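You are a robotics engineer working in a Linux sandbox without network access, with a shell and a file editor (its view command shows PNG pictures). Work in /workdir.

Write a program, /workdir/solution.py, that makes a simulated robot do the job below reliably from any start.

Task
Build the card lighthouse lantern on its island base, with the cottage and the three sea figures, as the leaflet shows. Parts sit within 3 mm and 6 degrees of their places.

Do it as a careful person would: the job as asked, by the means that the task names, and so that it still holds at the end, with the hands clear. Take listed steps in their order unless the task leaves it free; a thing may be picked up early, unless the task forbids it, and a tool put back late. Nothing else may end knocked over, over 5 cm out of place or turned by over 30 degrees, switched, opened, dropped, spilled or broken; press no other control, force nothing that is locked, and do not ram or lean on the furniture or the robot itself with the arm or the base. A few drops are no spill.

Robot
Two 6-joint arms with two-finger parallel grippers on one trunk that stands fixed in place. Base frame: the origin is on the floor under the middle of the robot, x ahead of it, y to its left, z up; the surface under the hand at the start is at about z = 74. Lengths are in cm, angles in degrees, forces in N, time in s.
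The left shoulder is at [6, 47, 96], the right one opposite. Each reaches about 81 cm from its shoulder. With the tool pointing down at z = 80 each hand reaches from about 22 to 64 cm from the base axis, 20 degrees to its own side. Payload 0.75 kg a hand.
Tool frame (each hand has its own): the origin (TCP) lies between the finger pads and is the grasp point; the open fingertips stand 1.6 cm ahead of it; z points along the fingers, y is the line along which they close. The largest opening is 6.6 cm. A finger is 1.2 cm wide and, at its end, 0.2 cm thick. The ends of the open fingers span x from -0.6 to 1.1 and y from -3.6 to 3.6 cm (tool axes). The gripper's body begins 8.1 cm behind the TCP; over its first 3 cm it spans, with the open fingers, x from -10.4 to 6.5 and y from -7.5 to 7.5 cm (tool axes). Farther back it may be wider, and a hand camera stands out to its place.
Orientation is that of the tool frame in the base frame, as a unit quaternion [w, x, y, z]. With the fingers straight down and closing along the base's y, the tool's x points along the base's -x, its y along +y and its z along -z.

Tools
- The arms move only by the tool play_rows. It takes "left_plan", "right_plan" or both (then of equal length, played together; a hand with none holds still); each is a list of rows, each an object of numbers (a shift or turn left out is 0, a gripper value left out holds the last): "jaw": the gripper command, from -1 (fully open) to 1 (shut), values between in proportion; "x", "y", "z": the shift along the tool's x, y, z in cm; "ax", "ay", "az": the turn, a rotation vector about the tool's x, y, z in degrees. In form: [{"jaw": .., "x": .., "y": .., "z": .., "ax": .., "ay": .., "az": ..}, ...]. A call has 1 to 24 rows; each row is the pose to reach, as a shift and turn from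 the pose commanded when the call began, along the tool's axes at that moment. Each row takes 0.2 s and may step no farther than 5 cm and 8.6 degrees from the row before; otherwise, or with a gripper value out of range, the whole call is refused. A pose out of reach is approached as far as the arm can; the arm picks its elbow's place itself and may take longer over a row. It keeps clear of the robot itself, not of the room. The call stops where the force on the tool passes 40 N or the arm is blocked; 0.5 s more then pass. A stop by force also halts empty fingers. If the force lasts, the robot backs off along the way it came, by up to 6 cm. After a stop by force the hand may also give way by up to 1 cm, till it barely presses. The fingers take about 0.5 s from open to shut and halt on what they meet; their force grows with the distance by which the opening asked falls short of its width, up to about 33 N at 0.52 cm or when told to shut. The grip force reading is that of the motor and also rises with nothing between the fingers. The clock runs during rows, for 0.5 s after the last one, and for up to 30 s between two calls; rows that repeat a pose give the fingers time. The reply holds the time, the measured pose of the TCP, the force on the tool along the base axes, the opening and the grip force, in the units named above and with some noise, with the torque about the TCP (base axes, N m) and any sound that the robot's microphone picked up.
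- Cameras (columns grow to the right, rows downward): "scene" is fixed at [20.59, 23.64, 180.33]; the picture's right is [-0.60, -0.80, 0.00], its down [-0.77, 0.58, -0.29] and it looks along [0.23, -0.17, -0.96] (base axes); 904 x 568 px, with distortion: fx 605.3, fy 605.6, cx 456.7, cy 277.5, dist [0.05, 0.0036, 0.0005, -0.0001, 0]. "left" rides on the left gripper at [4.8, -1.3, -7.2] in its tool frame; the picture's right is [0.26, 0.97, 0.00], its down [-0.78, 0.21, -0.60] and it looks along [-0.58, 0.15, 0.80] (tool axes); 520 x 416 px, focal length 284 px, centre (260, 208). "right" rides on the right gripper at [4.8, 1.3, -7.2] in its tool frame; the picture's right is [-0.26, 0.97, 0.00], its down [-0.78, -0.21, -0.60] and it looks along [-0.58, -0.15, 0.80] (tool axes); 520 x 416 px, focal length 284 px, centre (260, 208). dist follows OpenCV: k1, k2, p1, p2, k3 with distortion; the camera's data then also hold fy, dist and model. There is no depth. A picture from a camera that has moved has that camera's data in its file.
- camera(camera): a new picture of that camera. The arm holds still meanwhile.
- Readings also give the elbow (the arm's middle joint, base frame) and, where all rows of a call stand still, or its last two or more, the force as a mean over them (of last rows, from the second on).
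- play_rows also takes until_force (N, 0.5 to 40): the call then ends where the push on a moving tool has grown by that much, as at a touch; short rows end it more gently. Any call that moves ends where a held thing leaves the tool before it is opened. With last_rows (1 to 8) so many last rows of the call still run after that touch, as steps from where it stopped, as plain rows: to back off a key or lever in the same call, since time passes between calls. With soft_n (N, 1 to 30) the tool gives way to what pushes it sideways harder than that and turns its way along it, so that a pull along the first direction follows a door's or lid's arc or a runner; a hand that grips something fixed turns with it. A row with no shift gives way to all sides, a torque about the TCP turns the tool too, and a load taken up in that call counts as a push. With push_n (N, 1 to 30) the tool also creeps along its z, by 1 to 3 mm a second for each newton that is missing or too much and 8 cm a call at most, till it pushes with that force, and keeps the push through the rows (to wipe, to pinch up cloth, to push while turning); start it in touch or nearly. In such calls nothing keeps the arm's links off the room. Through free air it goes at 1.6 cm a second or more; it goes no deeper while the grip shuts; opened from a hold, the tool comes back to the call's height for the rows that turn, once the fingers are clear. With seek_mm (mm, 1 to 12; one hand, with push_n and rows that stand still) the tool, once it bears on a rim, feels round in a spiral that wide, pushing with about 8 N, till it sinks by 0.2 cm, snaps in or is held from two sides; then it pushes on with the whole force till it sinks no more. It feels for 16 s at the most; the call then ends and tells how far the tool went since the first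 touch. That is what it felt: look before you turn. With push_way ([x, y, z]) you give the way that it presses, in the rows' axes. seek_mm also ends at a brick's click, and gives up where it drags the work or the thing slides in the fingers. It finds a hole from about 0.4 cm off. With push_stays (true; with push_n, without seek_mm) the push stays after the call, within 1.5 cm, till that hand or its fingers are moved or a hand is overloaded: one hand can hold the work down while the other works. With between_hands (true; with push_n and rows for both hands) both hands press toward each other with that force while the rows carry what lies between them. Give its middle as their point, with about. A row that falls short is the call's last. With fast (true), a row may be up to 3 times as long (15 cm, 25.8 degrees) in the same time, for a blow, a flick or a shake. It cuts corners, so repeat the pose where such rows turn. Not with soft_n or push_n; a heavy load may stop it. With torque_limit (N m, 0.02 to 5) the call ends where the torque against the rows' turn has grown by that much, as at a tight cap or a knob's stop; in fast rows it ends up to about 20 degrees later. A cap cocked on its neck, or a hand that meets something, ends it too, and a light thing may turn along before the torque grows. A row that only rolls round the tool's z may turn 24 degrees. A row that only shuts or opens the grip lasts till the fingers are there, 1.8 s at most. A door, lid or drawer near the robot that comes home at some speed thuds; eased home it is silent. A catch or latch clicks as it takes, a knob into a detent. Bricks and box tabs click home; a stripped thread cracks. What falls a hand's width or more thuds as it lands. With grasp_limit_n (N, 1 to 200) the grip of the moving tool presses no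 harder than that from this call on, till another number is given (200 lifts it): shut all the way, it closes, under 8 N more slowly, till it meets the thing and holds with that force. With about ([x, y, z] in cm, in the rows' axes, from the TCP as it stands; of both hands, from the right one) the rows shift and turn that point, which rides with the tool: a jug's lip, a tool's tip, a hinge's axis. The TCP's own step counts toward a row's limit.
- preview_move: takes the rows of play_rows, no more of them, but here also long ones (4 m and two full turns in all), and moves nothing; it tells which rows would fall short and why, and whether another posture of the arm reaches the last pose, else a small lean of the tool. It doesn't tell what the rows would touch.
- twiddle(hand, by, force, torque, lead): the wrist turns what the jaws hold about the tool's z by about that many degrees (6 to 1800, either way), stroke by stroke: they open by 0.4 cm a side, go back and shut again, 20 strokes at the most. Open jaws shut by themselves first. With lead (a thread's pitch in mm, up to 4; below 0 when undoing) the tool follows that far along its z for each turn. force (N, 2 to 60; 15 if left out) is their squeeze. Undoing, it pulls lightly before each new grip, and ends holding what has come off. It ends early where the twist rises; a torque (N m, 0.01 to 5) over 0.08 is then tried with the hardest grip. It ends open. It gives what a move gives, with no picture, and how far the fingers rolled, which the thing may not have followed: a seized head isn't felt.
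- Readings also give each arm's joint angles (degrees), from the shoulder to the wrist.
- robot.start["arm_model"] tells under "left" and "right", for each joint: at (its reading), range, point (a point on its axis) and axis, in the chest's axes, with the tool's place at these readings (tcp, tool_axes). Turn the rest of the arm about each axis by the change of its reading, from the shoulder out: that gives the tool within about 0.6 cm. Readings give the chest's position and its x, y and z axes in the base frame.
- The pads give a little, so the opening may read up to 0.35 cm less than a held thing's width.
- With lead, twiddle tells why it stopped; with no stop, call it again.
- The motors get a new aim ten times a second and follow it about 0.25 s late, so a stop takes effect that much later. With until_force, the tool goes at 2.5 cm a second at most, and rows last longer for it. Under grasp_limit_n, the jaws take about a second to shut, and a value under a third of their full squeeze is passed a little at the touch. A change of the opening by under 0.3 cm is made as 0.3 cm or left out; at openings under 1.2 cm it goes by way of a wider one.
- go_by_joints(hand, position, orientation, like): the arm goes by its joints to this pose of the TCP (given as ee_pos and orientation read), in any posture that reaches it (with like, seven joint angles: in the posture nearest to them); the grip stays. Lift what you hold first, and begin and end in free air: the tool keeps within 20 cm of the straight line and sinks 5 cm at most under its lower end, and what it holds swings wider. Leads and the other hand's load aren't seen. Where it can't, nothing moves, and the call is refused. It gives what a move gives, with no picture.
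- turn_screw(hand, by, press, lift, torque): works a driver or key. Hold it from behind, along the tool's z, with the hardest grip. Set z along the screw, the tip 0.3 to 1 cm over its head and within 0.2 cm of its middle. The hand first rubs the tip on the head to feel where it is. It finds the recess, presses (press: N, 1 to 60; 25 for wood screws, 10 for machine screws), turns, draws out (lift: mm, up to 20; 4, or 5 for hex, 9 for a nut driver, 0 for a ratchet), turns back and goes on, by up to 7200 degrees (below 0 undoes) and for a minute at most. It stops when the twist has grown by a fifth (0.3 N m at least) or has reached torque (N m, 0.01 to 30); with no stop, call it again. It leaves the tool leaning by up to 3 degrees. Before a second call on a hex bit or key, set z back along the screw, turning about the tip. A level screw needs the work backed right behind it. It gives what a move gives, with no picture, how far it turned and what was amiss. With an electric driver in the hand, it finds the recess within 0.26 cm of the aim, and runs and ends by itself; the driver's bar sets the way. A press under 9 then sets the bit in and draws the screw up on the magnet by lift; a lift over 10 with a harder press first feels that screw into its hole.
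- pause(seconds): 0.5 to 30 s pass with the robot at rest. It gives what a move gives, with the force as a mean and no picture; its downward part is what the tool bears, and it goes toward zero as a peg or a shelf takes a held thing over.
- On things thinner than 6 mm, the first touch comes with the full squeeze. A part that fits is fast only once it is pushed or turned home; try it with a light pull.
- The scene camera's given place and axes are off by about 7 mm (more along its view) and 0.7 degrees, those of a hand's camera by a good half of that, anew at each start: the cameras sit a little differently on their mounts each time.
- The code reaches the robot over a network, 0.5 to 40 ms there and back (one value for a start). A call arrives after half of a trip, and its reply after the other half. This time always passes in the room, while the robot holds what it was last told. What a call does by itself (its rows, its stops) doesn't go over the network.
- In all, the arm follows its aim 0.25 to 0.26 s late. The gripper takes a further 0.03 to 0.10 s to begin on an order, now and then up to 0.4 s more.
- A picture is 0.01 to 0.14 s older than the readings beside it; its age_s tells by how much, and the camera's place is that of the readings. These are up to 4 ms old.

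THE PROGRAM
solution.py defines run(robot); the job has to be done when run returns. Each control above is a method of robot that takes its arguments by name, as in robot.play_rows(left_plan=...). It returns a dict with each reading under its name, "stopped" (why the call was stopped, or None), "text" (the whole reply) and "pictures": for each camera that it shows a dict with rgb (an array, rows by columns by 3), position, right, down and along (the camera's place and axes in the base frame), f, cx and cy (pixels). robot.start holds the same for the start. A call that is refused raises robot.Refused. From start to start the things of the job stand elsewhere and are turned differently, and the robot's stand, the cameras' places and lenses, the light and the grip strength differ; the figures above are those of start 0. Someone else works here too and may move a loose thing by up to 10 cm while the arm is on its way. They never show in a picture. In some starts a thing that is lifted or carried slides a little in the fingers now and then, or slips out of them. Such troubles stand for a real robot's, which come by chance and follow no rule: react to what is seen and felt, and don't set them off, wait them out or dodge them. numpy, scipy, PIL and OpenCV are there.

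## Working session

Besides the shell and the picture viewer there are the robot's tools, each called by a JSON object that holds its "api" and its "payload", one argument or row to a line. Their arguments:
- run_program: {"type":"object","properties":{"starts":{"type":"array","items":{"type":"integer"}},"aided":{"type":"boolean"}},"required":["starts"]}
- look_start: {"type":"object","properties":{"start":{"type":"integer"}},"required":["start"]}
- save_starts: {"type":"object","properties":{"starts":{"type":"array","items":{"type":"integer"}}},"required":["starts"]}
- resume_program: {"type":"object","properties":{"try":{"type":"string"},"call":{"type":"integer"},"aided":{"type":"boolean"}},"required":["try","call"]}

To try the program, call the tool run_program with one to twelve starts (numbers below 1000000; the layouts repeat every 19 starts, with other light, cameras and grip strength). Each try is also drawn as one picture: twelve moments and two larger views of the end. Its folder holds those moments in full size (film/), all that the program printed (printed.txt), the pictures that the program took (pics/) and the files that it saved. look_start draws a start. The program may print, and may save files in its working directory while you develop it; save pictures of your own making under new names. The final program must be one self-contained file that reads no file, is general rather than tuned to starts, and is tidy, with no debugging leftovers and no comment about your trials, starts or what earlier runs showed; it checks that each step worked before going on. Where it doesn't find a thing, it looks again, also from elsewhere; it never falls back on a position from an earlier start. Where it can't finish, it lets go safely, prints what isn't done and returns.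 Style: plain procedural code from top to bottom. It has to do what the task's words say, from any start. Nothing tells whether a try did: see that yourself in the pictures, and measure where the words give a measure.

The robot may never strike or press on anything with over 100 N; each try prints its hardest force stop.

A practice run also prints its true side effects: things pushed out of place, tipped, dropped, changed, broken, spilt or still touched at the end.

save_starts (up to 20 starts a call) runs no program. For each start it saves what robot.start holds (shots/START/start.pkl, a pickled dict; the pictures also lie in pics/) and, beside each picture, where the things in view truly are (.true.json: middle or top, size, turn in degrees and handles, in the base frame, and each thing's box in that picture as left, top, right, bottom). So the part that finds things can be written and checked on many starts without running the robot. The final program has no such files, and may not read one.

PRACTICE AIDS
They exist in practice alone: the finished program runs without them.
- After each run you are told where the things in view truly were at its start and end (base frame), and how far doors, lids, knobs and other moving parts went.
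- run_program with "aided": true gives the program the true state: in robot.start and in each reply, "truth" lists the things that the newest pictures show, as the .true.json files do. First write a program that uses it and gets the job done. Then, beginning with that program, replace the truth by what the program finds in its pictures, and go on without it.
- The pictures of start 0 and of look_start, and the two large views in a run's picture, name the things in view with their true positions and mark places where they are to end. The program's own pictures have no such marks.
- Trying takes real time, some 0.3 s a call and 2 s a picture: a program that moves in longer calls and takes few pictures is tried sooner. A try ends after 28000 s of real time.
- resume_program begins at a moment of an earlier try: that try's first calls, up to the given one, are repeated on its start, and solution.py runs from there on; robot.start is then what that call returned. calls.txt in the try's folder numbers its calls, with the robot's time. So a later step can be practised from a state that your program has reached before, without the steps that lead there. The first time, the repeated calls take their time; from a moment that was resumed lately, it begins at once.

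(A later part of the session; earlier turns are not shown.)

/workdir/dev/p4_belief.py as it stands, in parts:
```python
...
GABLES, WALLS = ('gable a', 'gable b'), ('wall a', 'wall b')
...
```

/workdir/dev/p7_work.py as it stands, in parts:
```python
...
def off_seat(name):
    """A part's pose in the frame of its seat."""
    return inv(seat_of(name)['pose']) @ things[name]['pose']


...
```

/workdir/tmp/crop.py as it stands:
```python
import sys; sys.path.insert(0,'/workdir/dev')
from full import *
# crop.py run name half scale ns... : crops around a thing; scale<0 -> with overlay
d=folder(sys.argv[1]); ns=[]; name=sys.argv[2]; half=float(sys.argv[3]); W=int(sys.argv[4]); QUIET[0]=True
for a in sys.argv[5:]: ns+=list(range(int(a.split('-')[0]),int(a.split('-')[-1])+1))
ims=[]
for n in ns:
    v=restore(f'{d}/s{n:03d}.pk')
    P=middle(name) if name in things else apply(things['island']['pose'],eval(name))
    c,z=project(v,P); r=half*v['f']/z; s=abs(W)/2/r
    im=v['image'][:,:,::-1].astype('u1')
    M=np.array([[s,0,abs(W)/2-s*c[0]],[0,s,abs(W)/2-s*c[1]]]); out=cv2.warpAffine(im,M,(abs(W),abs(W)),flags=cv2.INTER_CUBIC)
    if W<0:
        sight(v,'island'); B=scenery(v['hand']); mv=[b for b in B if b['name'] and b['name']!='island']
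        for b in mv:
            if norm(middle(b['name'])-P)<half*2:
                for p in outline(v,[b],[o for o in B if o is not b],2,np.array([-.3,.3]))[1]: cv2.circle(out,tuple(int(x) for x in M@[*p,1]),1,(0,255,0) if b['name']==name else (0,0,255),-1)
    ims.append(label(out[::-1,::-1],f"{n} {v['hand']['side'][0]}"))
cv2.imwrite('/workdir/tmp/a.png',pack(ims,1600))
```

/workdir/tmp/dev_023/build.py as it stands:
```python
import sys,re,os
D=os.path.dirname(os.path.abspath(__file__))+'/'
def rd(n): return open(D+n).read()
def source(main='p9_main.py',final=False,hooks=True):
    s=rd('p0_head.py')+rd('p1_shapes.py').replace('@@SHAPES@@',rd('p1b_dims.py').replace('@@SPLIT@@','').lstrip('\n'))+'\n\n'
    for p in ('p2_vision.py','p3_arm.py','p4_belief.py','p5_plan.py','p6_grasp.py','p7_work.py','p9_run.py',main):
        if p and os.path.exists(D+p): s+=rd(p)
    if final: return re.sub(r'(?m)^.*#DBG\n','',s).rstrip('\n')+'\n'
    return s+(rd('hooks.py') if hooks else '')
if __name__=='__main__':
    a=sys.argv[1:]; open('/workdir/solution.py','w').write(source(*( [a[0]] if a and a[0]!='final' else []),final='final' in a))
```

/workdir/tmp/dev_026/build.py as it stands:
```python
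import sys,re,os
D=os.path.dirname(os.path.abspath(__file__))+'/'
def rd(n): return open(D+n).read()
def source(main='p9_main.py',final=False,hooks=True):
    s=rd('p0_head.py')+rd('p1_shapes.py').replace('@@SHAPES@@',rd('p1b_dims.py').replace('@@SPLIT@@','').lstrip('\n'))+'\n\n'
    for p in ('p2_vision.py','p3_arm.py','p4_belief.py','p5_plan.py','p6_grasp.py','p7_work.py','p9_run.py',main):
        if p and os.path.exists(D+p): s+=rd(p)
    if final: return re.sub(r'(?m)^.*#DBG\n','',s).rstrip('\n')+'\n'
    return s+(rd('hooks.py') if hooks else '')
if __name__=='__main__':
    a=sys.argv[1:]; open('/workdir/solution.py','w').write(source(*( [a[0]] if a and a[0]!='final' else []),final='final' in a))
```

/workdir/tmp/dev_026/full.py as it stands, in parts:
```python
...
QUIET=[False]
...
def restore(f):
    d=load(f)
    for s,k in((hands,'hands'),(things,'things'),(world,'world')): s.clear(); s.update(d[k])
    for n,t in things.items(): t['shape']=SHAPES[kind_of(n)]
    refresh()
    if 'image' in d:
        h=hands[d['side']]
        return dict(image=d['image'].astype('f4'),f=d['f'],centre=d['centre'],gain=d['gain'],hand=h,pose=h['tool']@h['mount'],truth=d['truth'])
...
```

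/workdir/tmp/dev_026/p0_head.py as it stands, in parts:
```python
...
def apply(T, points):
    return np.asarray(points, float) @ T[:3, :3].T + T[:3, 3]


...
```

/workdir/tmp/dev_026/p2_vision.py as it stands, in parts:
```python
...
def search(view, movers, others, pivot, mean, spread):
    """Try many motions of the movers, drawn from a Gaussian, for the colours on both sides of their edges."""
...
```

```bash
cd /workdir; export OMP_NUM_THREADS=1; sed -n '/  in wall b/,/stir 3/{p;/stir 3/q}' runs/028_start33/log.txt | grep -E "gable|seen|dipped|stir|PIC" | cut -c1-150; cat > tmp/d8.py <<'E'
import sys; sys.path.insert(0,'/workdir/dev')
from full import *
QUIET[0]=True
for d in sorted(glob.glob('/workdir/runs/02[78]_start*')):
    L=open(d+'/log.txt').read().split('\n')
    k=next(i for i,l in enumerate(L) if 'dipped roof' in l)
    k2=max(i for i,l in enumerate(L[:k]) if 'left wall b' in l)
    k3=next(i for i,l in enumerate(L) if '  left roof' in l and 'sight' not in l and i>k)
    out=[]
    for kk in(k2,k,k3+8):
        n=[int(l.split()[2]) for l in L[:kk] if ' PIC ' in l][-1]+(kk!=k3+8 and kk==k2)
        v=restore(f'{d}/s{n:03d}.pk')
        out.append(np.array([apply(off_seat(g),7*Z)[0] for g in GABLES]))
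    print(d[-11:],*out,sum('stir' in l for l in L[k:k3]),L[k3].split('True')[-1][:20])
E
python tmp/d8.py
```

```text
223|371|733 PIC 49 right [1.17 1.16 1.21]
224|371|734 PIC 50 left [1.09 1.04 1.06]
224|371|735   sight right gable a 0.85 119 [0.03 0.11 0.01 -1.48 -0.10 -0.15] sd [0.02 0.09 0.02 1.34 0.17 0.16]
224|371|735   sight left gable a 0.82 75 [0.01 0.03 -0.01 0.02 -0.01 -0.12] sd [0.02 0.03 0.02 0.36 0.15 0.14]
224|371|736   sight right gable b 0.78 59 [-0.00 0.06 0.05 -1.93 -0.02 -0.53] sd [0.02 0.08 0.03 1.32 0.20 0.16]
224|371|736   sight left gable b 0.76 70 [0.03 0.05 -0.00 -0.24 0.02 -0.12] sd [0.02 0.02 0.02 0.28 0.18 0.15]
228|382|743 PIC 51 right [0.98 0.96 1.00]
235|390|749 PIC 52 right [1.07 1.06 1.11]
248|416|778 PIC 53 right [1.02 1.01 1.06]
249|416|780 PIC 54 left [1.18 1.12 1.14]
249|416|781   sight left gable a 0.72 107 [0.04 0.02 0.01 0.10 0.00 -0.00] sd [0.02 0.04 0.03 0.26 0.17 0.16]
249|416|781   sight left gable b 0.83 79 [0.02 -0.00 -0.01 0.02 0.00 0.02] sd [0.02 0.04 0.03 0.26 0.19 0.16]
249|416|781   seen roof [0.73 0.47 -3.10] [-0.52 -1.57 0.71] ([54.6, -7.0, 87.3], 89.0, 1)
256|425|793 PIC 55 right [1.02 1.01 1.06]
257|425|795 PIC 56 left [1.14 1.09 1.10]
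257|425|795   sight left gable a 0.57 78 [0.05 0.03 -0.02 -0.00 0.02 -0.01] sd [0.01 0.03 0.02 0.24 0.15 0.14]
257|425|796   seen roof [0.01 0.00 0.03] [0.46 -0.20 -0.08] ([54.9, -6.9, 83.8], 91.0, 1)
258|427|800   dipped roof [-0.08 -0.18 -0.73]
259|428|802     stir 0 [-0.09 -0.21 -0.69]
260|428|805     stir 1 [-0.08 -0.34 -0.68]
261|429|807     stir 2 [0.01 -0.10 -0.66]
262|430|809     stir 3 [0.06 0.24 -0.61]
027_start25 [0.18 0.21] [0.17 0.21] [0.15 0.21] 0  [0.03 0.04 0.00] 1.
027_start32 [0.2  0.24] [0.18 0.23] [0.14 0.23] 4  [0.02 -0.06 -0.00] 
028_start26 [0.09 0.13] [0.08 0.13] [0.07 0.13] 1  [0.03 0.02 -0.05] 1
028_start27 [-0.02  0.  ] [-0.03  0.01] [0.14 0.22] 0  [0.07 0.07 -0.04] 1
028_start33 [0.16 0.24] [0.16 0.23] [-0.26  0.23] 21  [0.09 0.21 -0.08] 1
028_start34 [0.3  0.34] [0.29 0.33] [0.15 0.32] 1  [0.11 0.01 -0.03] 1
028_start35 [0.22 0.25] [0.21 0.25] [0.28 0.25] 0  [0.11 0.01 0.02] 1.
028_start36 [0.32 0.31] [0.3  0.31] [0.08 0.31] 0  [-0.03 0.08 0.01] 1
028_start38 [-0.02 -0.04] [-0.02 -0.04] [-0.07 -0.04] 3  [0.06 0.04 -0.05] 1
028_start39 [0.14 0.08] [0.14 0.07] [0.19 0.07] 0  [0.04 0.10 -0.01] 1
028_start42 [0.33 0.35] [0.32 0.34] [0.22 0.34] 0  [0.05 0.02 -0.05] 1
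028_start43 [-0.01 -0.01] [-0.02 -0.  ] [ 0.05 -0.  ] 0  [0.08 0.03 -0.03] 1
```

```bash
cd /workdir; export OMP_NUM_THREADS=1; sed -n '/PLAN roof/,/stir 0/{p;/stir 0/q}' runs/028_start33/log.txt | tail -32 | cut -c1-150; python tmp/crop.py 28_33 roof 6 -390 53 54 55 56 57 58 59 60
```

```text
237|392|750     ease [0.11 1.10 0.00 0.00 -0.89 0.00] [0.01 -0.17 -0.02 -0.10 -0.22 -0.02]
237|392|750    descent [0.02 -0.09 0.13]
238|393|751     ease [0.10 1.05 0.00 0.00 -0.61 0.00] [-0.04 -0.08 -0.06 0.01 -0.18 -0.08]
238|393|751    descent [0.04 -0.10 0.10]
239|394|751     ease [0.04 0.12 0.00 0.00 0.22 0.00] [0.12 -0.11 0.03 -0.25 -0.20 -0.03]
239|394|751    descent [-0.00 -0.04 0.02]
239|394|751   grasp miss [-0.00 -0.04 0.02 0.42 0.45 0.60] ([35.9, -10.5, 77.4], -120.0, 0)
240|399|758   gripped roof 1.57
241|402|761 travel right [46.87 44.41 56.28 -24.44 58.63 -125.37] 3
243|410|770   watch 2.07 [-2.09 14.83 9.69] 1
248|416|778 PIC 53 right [1.02 1.01 1.06]
248|416|779   sight right island 0.93 236 [0.07 0.02 -0.09 -0.41 -0.38 0.04] sd [0.11 0.10 0.08 0.27 0.26 0.27]
249|416|780 PIC 54 left [1.18 1.12 1.14]
249|416|780   sight left island 0.90 267 [0.04 -0.01 -0.00 0.16 -0.16 0.03] sd [0.13 0.11 0.10 0.28 0.29 0.30]
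249|416|781   sight left gable a 0.72 107 [0.04 0.02 0.01 0.10 0.00 -0.00] sd [0.02 0.04 0.03 0.26 0.17 0.16]
249|416|781   sight left gable b 0.83 79 [0.02 -0.00 -0.01 0.02 0.00 0.02] sd [0.02 0.04 0.03 0.26 0.19 0.16]
249|416|781   sight right roof 0.71 82 [-0.15 0.02 0.34 0.42 0.82 -0.48] sd [0.20 0.09 0.17 2.14 3.55 2.14]
249|416|781   sight left roof 0.85 79 [0.02 -0.01 -0.12 0.35 -0.43 -0.13] sd [0.05 0.06 0.07 0.61 0.38 0.38]
249|416|781   seen roof [0.73 0.47 -3.10] [-0.52 -1.57 0.71] ([54.6, -7.0, 87.3], 89.0, 1)
252|421|785    steer [0.13 0.01 0.15] [0.16 -0.09 0.16 -0.43 0.05 0.36]
255|425|792    steer [-0.02 0.01 0.03] [0.10 -0.18 0.26 -0.22 -0.08 0.20]
256|425|793 PIC 55 right [1.02 1.01 1.06]
256|425|793   sight right island 0.98 309 [0.03 -0.01 -0.06 -0.10 -0.33 -0.02] sd [0.05 0.05 0.05 0.18 0.17 0.16]
257|425|795 PIC 56 left [1.14 1.09 1.10]
257|425|795   sight left island 0.92 291 [0.03 0.01 -0.04 0.08 -0.08 -0.03] sd [0.03 0.04 0.03 0.12 0.11 0.11]
257|425|795   sight left gable a 0.57 78 [0.05 0.03 -0.02 -0.00 0.02 -0.01] sd [0.01 0.03 0.02 0.24 0.15 0.14]
257|425|796   sight right roof 0.73 79 [-0.05 0.02 -0.11 -0.51 0.36 0.45] sd [0.01 0.02 0.03 0.36 0.27 0.28]
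257|425|796   sight left roof 0.30 26 [-0.03 0.02 -0.16 0.15 0.29 0.08] sd [0.03 0.04 0.04 0.27 0.26 0.24]
257|425|796   seen roof [0.01 0.00 0.03] [0.46 -0.20 -0.08] ([54.9, -6.9, 83.8], 91.0, 1)
258|427|800     ease [-0.00 0.71 0.00 0.00 -0.00 0.00] [0.05 -0.66 0.03 -0.08 -0.25 0.33]
258|427|800   dipped roof [-0.08 -0.18 -0.73]
259|428|802     stir 0 [-0.09 -0.21 -0.69]
```

View /workdir/tmp/a.png

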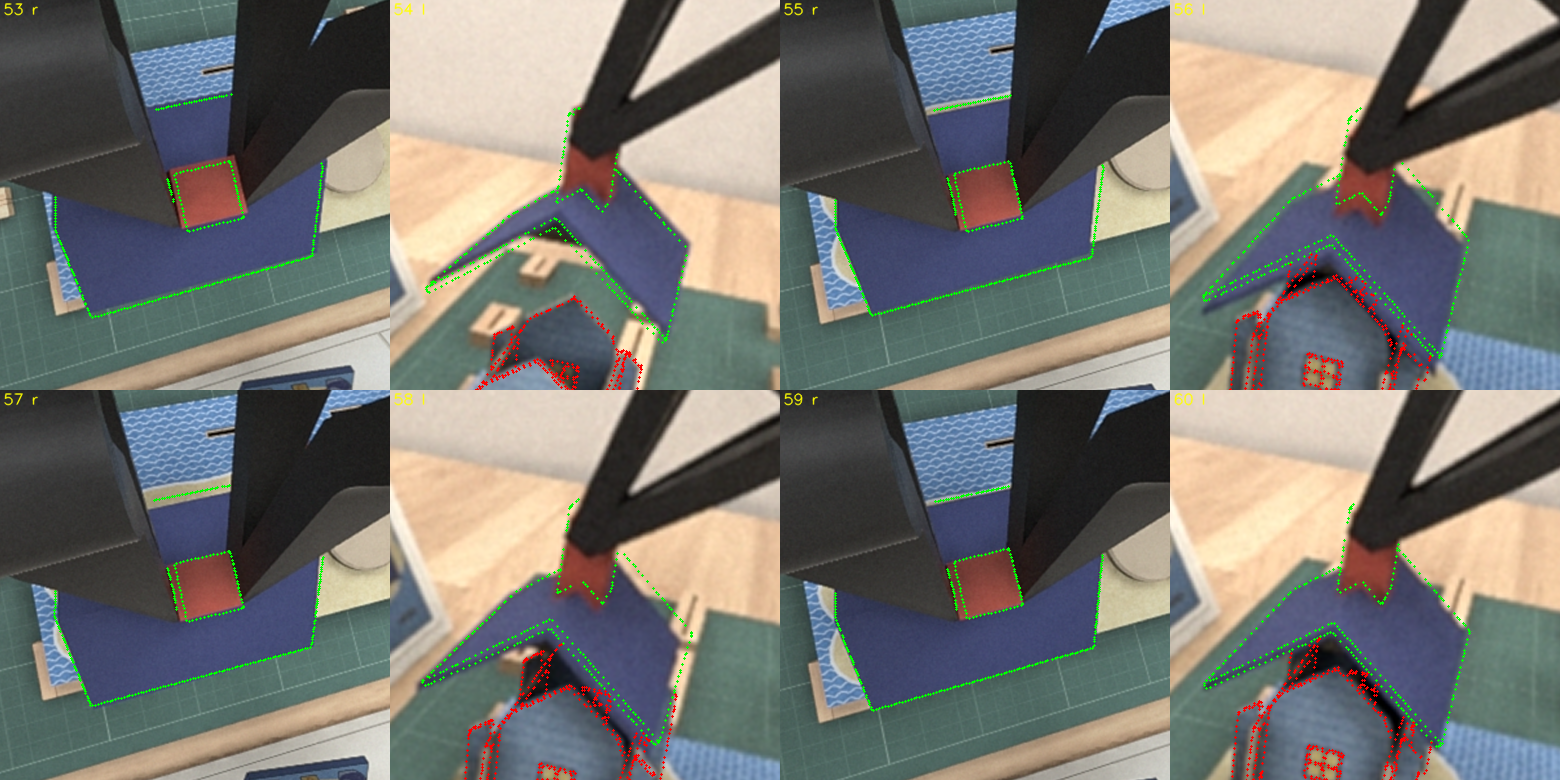

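```bash
cd /workdir; export OMP_NUM_THREADS=1; cat > tmp/d9.py <<'E'
import glob,re,sys,numpy as np
np.set_printoptions(precision=2,suppress=True,linewidth=200)
vec=lambda l:np.array(re.search(r'\[([^\]]*)\]',l).group(1).split(),float)
for part in sys.argv[2:]:
  print(part)
  for d in sorted(glob.glob(f'/workdir/runs/{sys.argv[1]}_start*')):
    L=open(d+'/log.txt').read().split('\n')
    for i,l in enumerate(L):
        if 'dipped '+part in l:
            st=[]
            for m in L[i+1:]:
                if ' stir ' in m: st.append(vec(m))
                else: break
            j=next(m for m in L[i:] if f'  in {part}' in m)
            print(' ',d[-7:],vec(l),len(st),' '.join(f'({s[0]:.2f},{s[1]:.2f},{s[2]:.2f})' for s in (st if len(st)<4 else st[:2]+st[-2:])),'| in',vec(j))
E
python tmp/d9.py '02[78]' whale seahorse boat
```

```text
whale
  start25 [-0.08 -0.04 -0.44] 7 (-0.13,-0.07,-0.44) (-0.13,-0.08,-0.43) (-0.15,0.09,-0.15) (-0.11,0.05,0.01) | in [-0.13 -0.08 -0.11]
  start32 [-0.02 -0.01 -0.3 ] 1 (-0.06,-0.01,-0.10) | in [-0.08 -0.08 -0.08]
  start26 [-0.15 -0.07 -0.42] 7 (-0.16,-0.07,-0.42) (-0.18,-0.07,-0.42) (-0.07,0.09,-0.24) (-0.05,-0.04,-0.05) | in [-0.04 -0.1  -0.07]
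  start27 [ 0.05  0.05 -0.1 ] 0  | in [ 0.07  0.02 -0.1 ]
  start27 [ 0.02  0.01 -0.35] 1 (-0.07,-0.02,0.00) | in [ 0.04 -0.03 -0.06]
  start33 [-0.17 -0.05 -0.43] 7 (-0.18,-0.05,-0.42) (-0.18,-0.07,-0.41) (-0.11,0.06,-0.20) (-0.10,-0.06,-0.12) | in [-0.09 -0.04 -0.09]
  start34 [-0.15 -0.07 -0.42] 8 (-0.27,-0.11,-0.41) (-0.21,-0.13,-0.42) (-0.16,-0.08,-0.14) (-0.14,-0.11,-0.12) | in [-0.07 -0.08 -0.07]
  start34 [-0.14 -0.11 -0.14] 2 (-0.14,-0.09,-0.14) (-0.18,-0.12,-0.13) | in [-0.07 -0.08 -0.07]
  start34 [-0.17 -0.12 -0.14] 3 (-0.15,-0.12,-0.15) (-0.18,-0.15,-0.14) (0.02,-0.11,-0.13) | in [-0.07 -0.08 -0.07]
  start34 [-0.02 -0.14 -0.14] 2 (-0.05,-0.13,-0.14) (-0.10,-0.15,-0.12) | in [-0.07 -0.08 -0.07]
  start34 [-0.11 -0.14 -0.12] 0  | in [-0.07 -0.08 -0.07]
  start34 [-0.12 -0.14 -0.13] 0  | in [-0.07 -0.08 -0.07]
  start34 [-0.12 -0.14 -0.13] 0  | in [-0.07 -0.08 -0.07]
  start34 [-0.11 -0.14 -0.13] 0  | in [-0.07 -0.08 -0.07]
  start34 [-0.11 -0.15 -0.12] 0  | in [-0.07 -0.08 -0.07]
  start34 [-0.12 -0.15 -0.12] 0  | in [-0.07 -0.08 -0.07]
  start35 [ 0.01  0.07 -0.12] 0  | in [-0.    0.06 -0.08]
  start35 [ 0.01  0.08 -0.1 ] 0  | in [-0.    0.06 -0.08]
  start36 [-0.04  0.02 -0.4 ] 7 (-0.22,-0.05,-0.40) (-0.25,-0.06,-0.41) (-0.04,0.11,-0.15) (-0.14,-0.12,-0.13) | in [-0.04 -0.08 -0.07]
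  start36 [-0.14 -0.13 -0.13] 1 (-0.17,-0.13,-0.12) | in [-0.04 -0.08 -0.07]
  start36 [-0.17 -0.14 -0.12] 0  | in [-0.04 -0.08 -0.07]
  start36 [-0.16 -0.15 -0.12] 0  | in [-0.04 -0.08 -0.07]
  start36 [-0.16 -0.14 -0.12] 0  | in [-0.04 -0.08 -0.07]
  start36 [-0.16 -0.13 -0.12] 0  | in [-0.04 -0.08 -0.07]
  start36 [-0.15 -0.14 -0.12] 0  | in [-0.04 -0.08 -0.07]
  start36 [-0.15 -0.15 -0.12] 0  | in [-0.04 -0.08 -0.07]
  start36 [-0.15 -0.15 -0.12] 0  | in [-0.04 -0.08 -0.07]
  start36 [-0.15 -0.14 -0.12] 0  | in [-0.04 -0.08 -0.07]
  start38 [ 0.01  0.06 -0.15] 1 (-0.07,-0.02,0.03) | in [-0.05 -0.09 -0.04]
  start38 [ 0.03 -0.03 -0.18] 1 (-0.06,-0.08,-0.00) | in [-0.04  0.02 -0.1 ]
  start39 [-0.06 -0.04 -0.42] 6 (-0.14,-0.06,-0.41) (-0.25,-0.10,-0.42) (0.15,0.11,-0.15) (-0.14,0.06,-0.11) | in [-0.01  0.04 -0.09]
  start43 [ 0.02  0.03 -0.06] 0  | in [-0.05  0.01 -0.08]
seahorse
  start25 [-0.09 -0.05 -0.37] 7 (-0.17,-0.11,-0.39) (-0.16,-0.15,-0.38) (-0.16,0.09,-0.18) (-0.16,-0.08,-0.10) | in [-0.09 -0.18 -0.1 ]
  start32 [-0.04 -0.02 -0.31] 7 (-0.11,-0.07,-0.34) (-0.10,-0.13,-0.34) (-0.12,0.14,-0.14) (-0.09,-0.03,0.02) | in [-0.07 -0.05 -0.17]
  start26 [ 0.02  0.06 -0.04] 0  | in [ 0.02  0.02 -0.07]
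  start27 [-0.04 -0.01 -0.34] 8 (-0.12,-0.05,-0.34) (0.03,-0.33,-0.35) (-0.17,-0.12,-0.13) (-0.19,-0.13,-0.12) | in [-0.04 -0.04 -0.02]
  start27 [-0.18 -0.14 -0.12] 0  | in [-0.04 -0.04 -0.02]
  start27 [-0.17 -0.14 -0.12] 0  | in [-0.04 -0.04 -0.02]
  start27 [-0.17 -0.14 -0.11] 0  | in [-0.04 -0.04 -0.02]
  start33 [-0.04  0.02 -0.32] 2 (-0.16,-0.19,-0.22) (-0.03,-0.08,-0.05) | in [-0.1   0.05 -0.09]
  start34 [-0.1   0.06 -0.33] 7 (-0.14,0.03,-0.32) (-0.03,-0.28,-0.33) (-0.19,0.15,-0.14) (-0.28,-0.07,-0.08) | in [ 0.03 -0.09 -0.12]
  start35 [-0.12  0.06 -0.37] 9 (-0.16,-0.03,-0.37) (-0.07,-0.27,-0.35) (-0.15,-0.20,-0.18) (0.19,-0.07,-0.13) | in [-0.02 -0.01 -0.18]
  start35 [ 0.14 -0.02 -0.13] 0  | in [-0.02 -0.01 -0.18]
  start35 [ 0.12 -0.03 -0.12] 0  | in [-0.02 -0.01 -0.18]
  start36 [-0.09  0.01 -0.34] 6 (-0.19,-0.09,-0.31) (-0.24,-0.13,-0.31) (0.08,0.21,-0.16) (-0.12,0.13,-0.07) | in [-0.14 -0.04 -0.05]
  start38 [-0.04  0.05 -0.32] 7 (-0.43,-0.17,-0.34) (-0.28,-0.14,-0.33) (-0.14,0.14,-0.23) (-0.20,-0.18,-0.09) | in [-0.1  -0.02 -0.04]
  start39 [-0.01  0.06 -0.14] 1 (-0.10,-0.03,0.08) | in [-0.1  -0.04 -0.12]
  start43 [-0.01 -0.   -0.34] 1 (-0.07,-0.01,-0.02) | in [-0.1  -0.06 -0.13]
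boat
  start25 [ 0.06  0.04 -0.09] 0  | in [ 0.07 -0.02 -0.02]
  start32 [-0.08 -0.06 -0.39] 7 (-0.16,-0.09,-0.37) (-0.16,-0.10,-0.37) (-0.04,0.06,-0.20) (-0.08,-0.07,0.04) | in [-0.03 -0.1  -0.09]
  start26 [ 0.02  0.04 -0.2 ] 1 (-0.00,-0.06,-0.08) | in [-0.09 -0.13 -0.18]
  start27 [-0.13 -0.06 -0.35] 6 (-0.21,-0.10,-0.35) (-0.17,-0.11,-0.35) (0.13,0.19,-0.20) (-0.10,0.10,-0.12) | in [-0.07 -0.07 -0.02]
  start27 [-0.11  0.04 -0.1 ] 0  | in [-0.07 -0.07 -0.02]
  start33 [-0.05 -0.   -0.36] 7 (-0.11,-0.02,-0.36) (-0.08,-0.03,-0.35) (-0.05,0.10,-0.18) (-0.12,-0.11,-0.01) | in [ 0.1  -0.11 -0.14]
  start34 [ 0.02  0.01 -0.18] 1 (-0.10,-0.10,-0.08) | in [ 0.04 -0.05 -0.07]
  start35 [ 0.03 -0.01 -0.11] 0  | in [-0.05 -0.03 -0.09]
  start36 [-0.07 -0.07 -0.52] 0  | in [-0.06 -0.08 -0.13]
  start36 [-0.2  -0.16 -0.42] 6 (-0.21,-0.16,-0.42) (-0.21,-0.15,-0.41) (0.20,0.08,-0.23) (-0.04,-0.02,-0.09) | in [-0.06 -0.08 -0.13]
  start38 [ 0.03  0.   -0.32] 1 (-0.02,-0.05,0.27) | in [-0.06 -0.05 -0.02]
  start39 [-0.02  0.02 -0.13] 0  | in [ 0.04 -0.   -0.07]
  start39 [-0.02  0.01 -0.1 ] 0  | in [ 0.04 -0.   -0.07]
  start43 [-0.12 -0.06 -0.33] 7 (-0.18,-0.07,-0.32) (-0.17,-0.12,-0.33) (-0.16,0.07,-0.15) (-0.20,-0.19,-0.07) | in [-0.21 -0.11 -0.07]
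```

```bash
cd /workdir; ls; wc -l dev/*.py; cat dev/build.py; cat tmp/ed.py
```

```text
dev
pics
runs
shots
solution.py
start0
tmp
    11 dev/build.py
    70 dev/calib.py
    31 dev/core.py
    48 dev/full.py
    41 dev/hooks.py
    51 dev/kin0.py
    35 dev/lib0.py
    20 dev/m_all.py
    31 dev/m_ease.py
    23 dev/m_rep.py
    82 dev/m_slot.py
     5 dev/m_survey.py
    63 dev/p0_head.py
   115 dev/p1_shapes.py
   169 dev/p1b_dims.py
   245 dev/p2_vision.py
   209 dev/p3_arm.py
   355 dev/p4_belief.py
   183 dev/p5_plan.py
   162 dev/p6_grasp.py
   386 dev/p7_work.py
    53 dev/p9_main.py
    91 dev/p9_run.py
  2479 total
import sys,re,os
D=os.path.dirname(os.path.abspath(__file__))+'/'
def rd(n): return open(D+n).read()
def source(main='p9_main.py',final=False,hooks=True):
    s=rd('p0_head.py')+rd('p1_shapes.py').replace('@@SHAPES@@',rd('p1b_dims.py').replace('@@SPLIT@@','').lstrip('\n'))+'\n\n'
    for p in ('p2_vision.py','p3_arm.py','p4_belief.py','p5_plan.py','p6_grasp.py','p7_work.py','p9_run.py',main):
        if p and os.path.exists(D+p): s+=rd(p)
    if final: return re.sub(r'(?m)^.*#DBG\n','',s).rstrip('\n')+'\n'
    return s+(rd('hooks.py') if hooks else '')
if __name__=='__main__':
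    a=sys.argv[1:]; open('/workdir/solution.py','w').write(source(*( [a[0]] if a and a[0]!='final' else []),final='final' in a))
def sub(f,a,b,n=1):
    f='/workdir/dev/'+f; s=open(f).read(); assert s.count(a)>=1,(f,a); open(f,'w').write(s.replace(a,b,n))
def cut(f,a,b,new):
    f='/workdir/dev/'+f; s=open(f).read(); i=s.index(a); j=s.index(b,i+1) if b else len(s); open(f,'w').write(s[:i]+new+s[j:])
```

```bash
cd /workdir; cat dev/p0_head.py dev/p1_shapes.py; cut -c1-260 dev/p1b_dims.py
```

```text
"""Build the card lighthouse lantern: cottage, tower and sea figures, in the leaflet's order.

Lengths are in cm, angles in degrees, and a pose is a 4 x 4 matrix.  Every part is found by fitting a
model of its shape to the pictures, and is steered to its seat by the camera of the hand that holds it.
"""
import cv2
import numpy as np
from numpy.lib.stride_tricks import sliding_window_view
from scipy.ndimage import gaussian_filter1d
from scipy.spatial import ConvexHull
from scipy.spatial.transform import Rotation

inv, norm = np.linalg.inv, np.linalg.norm
Y, Z = np.eye(3)[1:]


# ---------------------------------------------------------------- poses

def pose(shift=(0, 0, 0), turn=(0, 0, 0)):
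    """The pose of a shift and a rotation vector."""
    T = np.eye(4)
    T[:3, :3] = cv2.Rodrigues(np.radians(np.array(turn, float)))[0]
    T[:3, 3] = shift
    return T


def apply(T, points):
    return np.asarray(points, float) @ T[:3, :3].T + T[:3, 3]


def turn_of(R):
    return np.degrees(Rotation.from_matrix(R[:3, :3]).as_rotvec())


def gap(A, B):
    """Shift and turn, along the base axes, that take pose B to pose A."""
    return np.r_[A[:3, 3] - B[:3, 3], turn_of(A[:3, :3] @ B[:3, :3].T)]


def nudged(T, step):
    """Pose T after a shift and a turn about its own origin, both along the base axes."""
    return pose(T[:3, 3] + step[:3], step[3:]) @ pose(-T[:3, 3]) @ T


def about(origin, pivot):
    """Turns a small motion about an origin into the same motion about a pivot."""
    H = np.eye(6)
    H[:3, 3:] = np.radians(np.cross(np.eye(3), pivot - origin)).T
    return H


def unit(v):
    return v / (norm(v, axis=-1, keepdims=True) + 1e-12)


def angle(a, b):
    return np.degrees(np.arctan2(norm(np.cross(a, b)), np.dot(a, b)))


def heading(v):
    return np.degrees(np.arctan2(v[1], v[0]))


# ---------------------------------------------------------------- shapes of the kit and the gripper

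PAINT = dict(
    backdrop=(170, 165, 155), table=(200, 172, 136), mat=(81, 107, 96), wood=(192, 168, 131),
    paper=(235, 235, 217), sea=(116, 154, 194), foam=(220, 228, 226), sand=(219, 215, 168),
    side=(58, 80, 116), tan=(192, 178, 150), lining=(147, 137, 108), slot=(30, 34, 42), hole=(0, 0, 0),
    red=(180, 84, 68), white=(200, 202, 187), navy=(65, 69, 100), yellow=(228, 197, 84),
    orange=(290, 200, 68), gable=(128, 155, 178), wall=(195, 197, 180), pane=(195, 180, 122),
    frame=(80, 85, 115), pale=(148, 168, 199), whale=(56, 66, 127), ochre=(190, 173, 100),
    amber=(172, 125, 47), sail=(206, 213, 204), brick=(136, 61, 46), cut=(178, 166, 139), finger=(52, 51, 46))
PAINT_NAMES = list(PAINT)
COLOURS = np.array(list(PAINT.values()), np.float32)


def triangles(corners):
    """Cut a flat polygon into triangles by clipping its ears."""
    P = np.array(corners, float)
    up = np.cross(P, np.roll(P, -1, 0)).sum(0)
    out = []
    while len(P) > 3:
        for i in range(len(P)):
            ear = P[[i - 1, i, (i + 1) % len(P)]]
            sides = np.roll(ear, -1, 0) - ear
            inside = (np.cross(sides, P[:, None] - ear) @ up > 1e-9).all(1)
            if np.cross(sides[0], sides[1]) @ up > 0 and not inside.any():
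                break
        out.append(ear)
        P = np.delete(P, i, 0)
    return out + [P]


def flat(corners, paint):
    return [(t, paint) for t in triangles(corners)]


def band(low, high, paint):
    """The faces between two closed loops of equally many points."""
    return [(np.array(t, float), paint) for i in range(len(low))
            for t in ((low[i - 1], low[i], high[i]), (low[i - 1], high[i], high[i - 1]))]


def level(points, z):
    return [(x, y, z) for x, y in points]


def oblong(x0, x1, y0, y1):
    return [(x0, y0), (x1, y0), (x1, y1), (x0, y1)]


def block(x0, x1, y0, y1, z0, z1, paint, top=None):
    low, high = level(oblong(x0, x1, y0, y1), z0), level(oblong(x0, x1, y0, y1), z1)
    return band(low, high, paint) + flat(high, top or paint)


def ring(radius, z, count=32):
    a = np.arange(count) * 2 * np.pi / count
    return np.c_[radius * np.cos(a), radius * np.sin(a), np.full(count, z)]


def lathe(profile):
    """A round body from (radius, height, paint of the stretch that ends here)."""
    return [face for (r0, z0, _), (r1, z1, paint) in zip(profile, profile[1:])
            for face in band(ring(r0, z0), ring(r1, z1), paint)]


def card(outline, paint, back, prints):
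    """A 2 mm card that stands in its y-z plane; outlines are drawn as seen from the front (-x)."""
    def face(points, x):
        return [(x, -u, v) for u, v in points]
    faces = flat(face(outline, -.1), paint) + flat(face(outline, .1), back)
    faces += band(face(outline, -.1), face(outline, .1), 'cut')
    for layer, (points, ink) in enumerate(prints):
        for side in (-1, 1) if back == paint else (-1,):
            faces += flat(face(points, side * (.101 + .0004 * layer)), ink)
    return faces


def mirrored(half):
    return list(half) + [(-u, v) for u, v in half[::-1] if u]


def moved(faces, T):
    return [(apply(T, t), paint) for t, paint in faces]


def mesh(faces, spacing=.1):
    """Triangles with their paints, and points along all the edges that can show in a picture."""
    faces = [(t, p) for t, p in faces if norm(np.cross(t[1] - t[0], t[2] - t[0])) > 1e-7]
    tris = np.array([t for t, _ in faces])
    paint = np.array([PAINT_NAMES.index(p) for _, p in faces])
    normals = unit(np.cross(tris[:, 1] - tris[:, 0], tris[:, 2] - tris[:, 0]))
    users = {}
    for k, corners in enumerate(np.round(tris, 4).tolist()):
        for i in range(3):
            users.setdefault(tuple(sorted((tuple(corners[i - 1]), tuple(corners[i - 2])))), []).append((k, i))
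    edges, sharp, points, edge_of = [], [], [], []
    for (a, b), used in users.items():
        (k, i), (m, j) = used[0], used[-1]
        bend = abs(normals[k] @ normals[m])
        marked = len(used) != 2 or paint[k] != paint[m] or bend < .6
        if marked or bend < .9999:
            count = int(np.ceil(norm(np.subtract(b, a)) / spacing))
            points.append(a + np.outer((np.arange(count) + .5) / count, np.subtract(b, a)))
            edge_of += [len(edges)] * count
            edges.append((a, b, tris[k, i], tris[m, j]))
            sharp.append(marked)
    corners = tris.reshape(-1, 3)
    centre = (corners.min(0) + corners.max(0)) / 2
    return dict(tris=tris, paint=paint, normals=normals, edges=np.array(edges), sharp=np.array(sharp),
                points=np.vstack(points), edge_of=np.array(edge_of), centre=centre,
                radius=norm(corners - centre, axis=1).max())


@@SHAPES@@

TABLE, MAT = 74., 74.9
DECK = 1.56
ISLAND = (6.65, 12.05)
MAT_EDGES = (-20.47, 11.4, -32.92, 32.93)
CORNER = dict(i=0.03, o=.73, l=2.2, h=.73)
SPIGOT = (2.2, 6.22)
GABLE_SLOTS = ((2.38, -2.44), (2.38, -7.96))
FIGURE_SLOTS = dict(whale=(-4.615, 7.615), seahorse=(-4.615, 0.), boat=(-4.615, -7.615))
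COAST = [(6.65, 10.12), (5.75, 10.77), (4.56, 10.84), (4.11, 11.24), (3.36, 11.58), (2.63, 11.63), (1.88, 11.36), (1.1, 10.8), (0.2, 10.78), (-0.46, 10.5), (-1.04, 9.82), (-1.42, 9.01), (-1.75, 7.35), (-1.81, 5.93), (-2.16, 4.77), (-2.45, 2.66), (-2.46, 1.22),
DRUMS = (3., 2.8, 2.6, 2.4, 2.2)
DRUM = dict(h=2.6, top=3.2, taper=.184, wall=.415, bevel=.15, drop=.14, rim=.36, s0=2.6, h0=.6)
SLOT = dict(w=.225, l=1.44, w2=.125, l2=1.34, d1=.05, d2=.15)
TAB = [(-1.6, 1), (-1.3, 1), (-1.3, .1), (-1.22, 0), (1.22, 0), (1.3, .1), (1.3, 1), (1.6, 1)]
GALLERY = dict(socket=1.65, foot=2.05, r=2.83, z1=.73, deck=.92, ring=1.665, ring2=1.52, well=1.275, zr=1.51, zr1=1.37, floor=.92, ri=2.586, ro=2.84, z2=1.8, top=1.97)
LIGHT = dict(r=1.2, h=1.95, b=.11, f0=.25, f1=.39, z1=2.26, f2=.25, z2=2.82, top=3.1)
GLAZING = dict(inner=1.69, lower=1.69, low=.74, high=3.2, r=1.995, top=3.95)
DOME = dict(plug=1.64, b=.13, z0=.55, r=2.3, z1=1.38, neck=.31, z2=2.85, ball=.47, z3=3.41, cap=.32, top=3.77)
ROOF = dict(half=3.26, rise=2.55, tx=.09, tz=.13, ridge=2.82, chimney=.705, length=4.14, top=4.98)
GABLE = [(1.22, 0), (1.3, .1), (1.3, 1), (2.79, 1), (2.79, 5), (2.2, 5.46), (2.14, 5.35), (2.14, 2.97), (1.86, 2.97),
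         (1.85, 5.4), (1.55, 5.96), (0, 7.17)]
WALL = [(2.52, 0), (2.62, .4), (2.62, 2), (2.89, 2), (2.89, .4), (3., 0), (3.61, 0), (3.61, 4)]
WHALE = [(3.02, 4.22), (-1.97, 4.6), (-2.61, 2.78), (-2.52, 2.07)]
SEAHORSE = [(1.34, 4.17), (.86, 5.85), (.36, 6.3), (-.4, 6.34), (-1.59, 5.26)]
BOAT = [(2.58, 2.57), (.35, 6.24), (.1, 6.34), (-.75, 6.07), (-2.28, 2.48)]
WHALE_PRINT = [(-2.5, 2.7), (-2.3, 2.1), (-1.7, 1.65), (-.7, 1.45), (.9, 1.57), (1.85, 2.05), (2.25, 2.8), (2.18, 3.4), (2.8, 4.1), (2.05, 3.88), (1.4, 4.12), (1.98, 3.4), (1.65, 2.8), (.95, 2.62), (.3, 2.9), (-.5, 3.55), (-1.3, 3.76), (-2.1, 3.45)]
SEAHORSE_PRINT = [(.5, 2.), (.65, 3.4), (.5, 4.4), (.85, 5.2), (.45, 6.05), (-.35, 6.15), (-1.35, 5.25), (-1.3, 5.05), (-.4, 5.4), (.05, 5.2), (-.55, 4.4), (-.68, 3.8), (-.4, 3.1), (.15, 2.4)]
BOAT_PRINT = [(-2.15, 2.43), (-1.62, 1.55), (1.62, 1.55), (2.38, 2.43), (.18, 2.43), (.18, 6.1), (.02, 6.1), (.02, 2.43)]
HOLDER = dict(w=.857, l=1.9, long=4.2, h=.9)
LEAFLET = dict(x=13.6, y0=-21.3, y1=21.3, dx=12.4, z0=-.8, z1=26.5)
BEAM = dict(front=18.8, top=84.2)
FINGER = [[-.122, .848, .012, .2, 1.54], [-2.102, 1.956, .551, 2.636, -4.]]
PALM = [(-2.2, 2.2, -7.6, 7.6, -10., -7.3), (-3.4, 3.4, -7.6, 7.6, -10.6, -9.6), (-10.4, -3., -2.3, 2.3, -13.8, -8.6),
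        (2., 6.5, -2.5, 2.5, -9.4, -7.), (-3.6, 3., -3., 3., -23., -10.)]
KNUCKLE = dict(x=2.55, z=-5.82, r=.8, y0=.585, y1=2.8)
@@SPLIT@@

def slot_faces(T):
    loops = [level(oblong(-w, w, -h, h), z) for w, h, z in (
        (SLOT['w'], SLOT['l'], DECK + .009), (SLOT['w'], SLOT['l'], DECK - SLOT['d1']),
        (SLOT['w2'], SLOT['l2'], DECK - SLOT['d2']), (SLOT['w2'], SLOT['l2'], .1))]
    faces = flat(loops[0], 'hole') + flat(loops[3], 'slot')
    for k, paint in enumerate(('slot', 'tan', 'slot')):
        faces += band(loops[k], loops[k + 1], paint)
    return moved(faces, T)


def spigot_profile(radius, z, top):
    return [(radius, z, 'tan'), (radius, top - DRUM['drop'], 'tan'), (radius - DRUM['bevel'], top, 'tan'), (0, top, 'tan')]


def island_faces():
    (a, b), c = ISLAND, CORNER
    faces = block(-a, a, -b, b, 0, DECK, 'side', 'sea')
    if len(COAST):
        coast = np.array(COAST)
        inward = unit(np.roll(coast, -1, 0) - np.roll(coast, 1, 0))[:, ::-1] * [-1, 1]
        beach = coast + .13 * inward
        beach[[0, -1], 0] = a
        faces += flat(level(coast, DECK + .003), 'foam') + flat(level(beach, DECK + .006), 'sand')
    faces += moved(lathe(spigot_profile(DRUM['s0'], DECK, DECK + DRUM['h0'])), pose((*SPIGOT, 0)))
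    for spot in GABLE_SLOTS:
        faces += slot_faces(pose((*spot, 0), 90 * Z))
    for spot in FIGURE_SLOTS.values():
        faces += slot_faces(pose((*spot, 0)))
    for sx in (-1, 1):
        for sy in (-1, 1):
            corner = [(sx * (a + u), sy * (b + v)) for u, v in
                      ((c['i'], c['i']), (-c['l'], c['i']), (-c['l'], c['o']), (c['o'], c['o']), (c['o'], -c['l']), (c['i'], -c['l']))]
            faces += band(level(corner, 0), level(corner, c['h']), 'wood') + flat(level(corner, c['h']), 'wood')
    return faces


def drum_faces(radius, paint):
    top = radius - DRUM['taper']
    return lathe([(0, 2.2, ''), (radius - DRUM['rim'] - .15, 2.2, 'lining'), (radius - DRUM['rim'], 0, 'lining'), (radius, 0, 'lining'), (top, DRUM['h'], paint),
                  (top - DRUM['wall'], DRUM['h'], paint)] + spigot_profile(top - DRUM['wall'], DRUM['h'], DRUM['top'])[1:])


def painted(profile, paint):
    return lathe([(r, z, paint) for r, z in profile])


def gallery_faces():
    g = GALLERY
    return painted([(0, .65), (g['socket'], .65), (g['socket'], 0), (g['foot'], 0), (g['r'], g['z1']), (g['r'], g['deck']), (g['ring'], g['deck']), (g['ring'], g['zr1']),
                    (g['ring2'], g['zr']), (g['well'], g['zr']), (g['well'], g['floor']), (0, g['floor'])], 'navy') + painted(
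        [(g['ri'], g['z2']), (g['ro'], g['z2']), (g['ro'], g['top']), (g['ri'], g['top']), (g['ri'], g['z2'])], 'white')


def light_faces():
    g = LIGHT
    return painted([(0, 0), (g['r'] - g['b'], 0), (g['r'], g['b']), (g['r'], g['h']), (0, g['h'])], 'yellow') + painted(
        [(g['f0'], g['h'] + .005), (g['f1'], g['z1']), (g['f2'], g['z2']), (0, g['top'])], 'orange')


def glazing_faces():
    g = GLAZING
    return [f for i, z0, z1 in ((g['lower'], 0, g['low']), (g['inner'], g['high'], g['top']))
            for f in painted([(i, z0), (g['r'], z0), (g['r'], z1), (i, z1), (i, z0)], 'navy')]


def dome_faces():
    g = DOME
    return painted([(0, 0), (g['plug'] - g['b'], 0), (g['plug'], g['b']), (g['plug'], g['z0']), (g['r'], g['z0']), (g['r'], g['z1']), (g['neck'], g['z2']),
                    (g['ball'], g['z3']), (g['cap'], g['top']), (0, g['top'])], 'red')


def roof_faces():
    w, c = ROOF['half'], ROOF['chimney']
    section = mirrored([(w, 0), (w + ROOF['tx'], ROOF['tz']), (0, ROOF['ridge'])]) + [(0, ROOF['rise'])]
    ends = [[(u, y, v) for u, v in section] for y in (-ROOF['length'], ROOF['length'])]
    eave = ROOF['ridge'] - c * (ROOF['ridge'] - ROOF['tz']) / (w + ROOF['tx']) + .005
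    foot = [(-c, -c, eave), (0, -c, ROOF['ridge'] + .005), (c, -c, eave), (c, c, eave), (0, c, ROOF['ridge'] + .005), (-c, c, eave)]
    head = [(x, y, ROOF['top']) for x, y, _ in foot]
    return band(*ends, 'navy') + flat(ends[0], 'navy') + flat(ends[1], 'navy') + band(foot, head, 'red') + flat(head, 'red')


def window(u, v):
    return [(oblong(u - .54, u + .54, v - .56, v + .56), 'frame')] + [
        (oblong(u + a - .21, u + a + .21, v + b - .22, v + b + .22), 'pane') for a in (-.245, .245) for b in (-.255, .255)]


def finger_faces(side):
    tip, root = [level(oblong(x0, x1, side * y0, side * y1), z) for x0, x1, y0, y1, z in FINGER]
    return flat(tip, 'finger') + band(tip, root, 'finger')


def knuckle_faces(side):
    k = KNUCKLE
    bow = [(k['x'] + k['r'] * np.cos(a), k['z'] + k['r'] * np.sin(a)) for a in np.radians(np.arange(-90, 91, 30))]
    section = [(-2.12, -4.), (-3.1, -7.3), (1.7, -7.3)] + bow + [(1.9, -4.)]
    ends = [[(x, side * y, z) for x, z in section] for y in (k['y0'], k['y1'])]
    return band(*ends, 'finger') + flat(ends[0], 'finger') + flat(ends[1], 'finger')


def leaflet_faces():
    x0, x1, y0, y1 = LEAFLET['x'], LEAFLET['x'] + LEAFLET['dx'], LEAFLET['y0'], LEAFLET['y1']
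    z0, z1 = LEAFLET['z0'], LEAFLET['z1']
    return flat([(x0, y0, z0), (x0, y1, z0), (x1, y1, z1), (x1, y0, z1)], 'paper')


FACES = dict(
    table=lambda: flat(level(oblong(24, 110, -70, 90), TABLE), 'table'),
    mat=lambda: block(*MAT_EDGES, TABLE - MAT, 0, 'wood', 'mat'),
    island=island_faces,
    leaflet=leaflet_faces,
    drum1=lambda: drum_faces(DRUMS[0], 'red'),
    drum2=lambda: drum_faces(DRUMS[1], 'white'),
    drum3=lambda: drum_faces(DRUMS[2], 'red'),
    drum4=lambda: drum_faces(DRUMS[3], 'white'),
    drum5=lambda: drum_faces(DRUMS[4], 'red'),
    gallery=gallery_faces,
    light=light_faces,
    glazing=glazing_faces,
    dome=dome_faces,
    roof=roof_faces,
    gable=lambda: card(mirrored(GABLE), 'gable', 'gable', window(0, 3.96)),
    wall=lambda: card(mirrored(WALL), 'wall', 'wall', window(-1.65, 2.11) + window(1.65, 2.11) + [(oblong(-.61, .61, .01, 2.65), 'brick')]),
    whale=lambda: card(TAB + WHALE, 'pale', 'lining', [(WHALE_PRINT, 'whale')]),
    seahorse=lambda: card(TAB + SEAHORSE, 'ochre', 'lining', [(SEAHORSE_PRINT, 'amber')]),
    boat=lambda: card(TAB + BOAT, 'sail', 'lining', [(BOAT_PRINT, 'brick')]),
    holder=lambda: block(-HOLDER['w'], HOLDER['w'], -HOLDER['l'], HOLDER['l'], 0, HOLDER['h'], 'wood'),
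    long_holder=lambda: block(-HOLDER['w'], HOLDER['w'], -HOLDER['long'], HOLDER['long'], 0, HOLDER['h'], 'wood'),
    palm=lambda: [face for box in PALM for face in block(*box, 'finger')],
    finger_a=lambda: finger_faces(1),
    finger_b=lambda: finger_faces(-1),
    knuckle_a=lambda: knuckle_faces(1),
    knuckle_b=lambda: knuckle_faces(-1))
SHAPES = {name: mesh(make(), dict(table=2., mat=.4, leaflet=.4).get(name, .1)) for name, make in FACES.items()}
```

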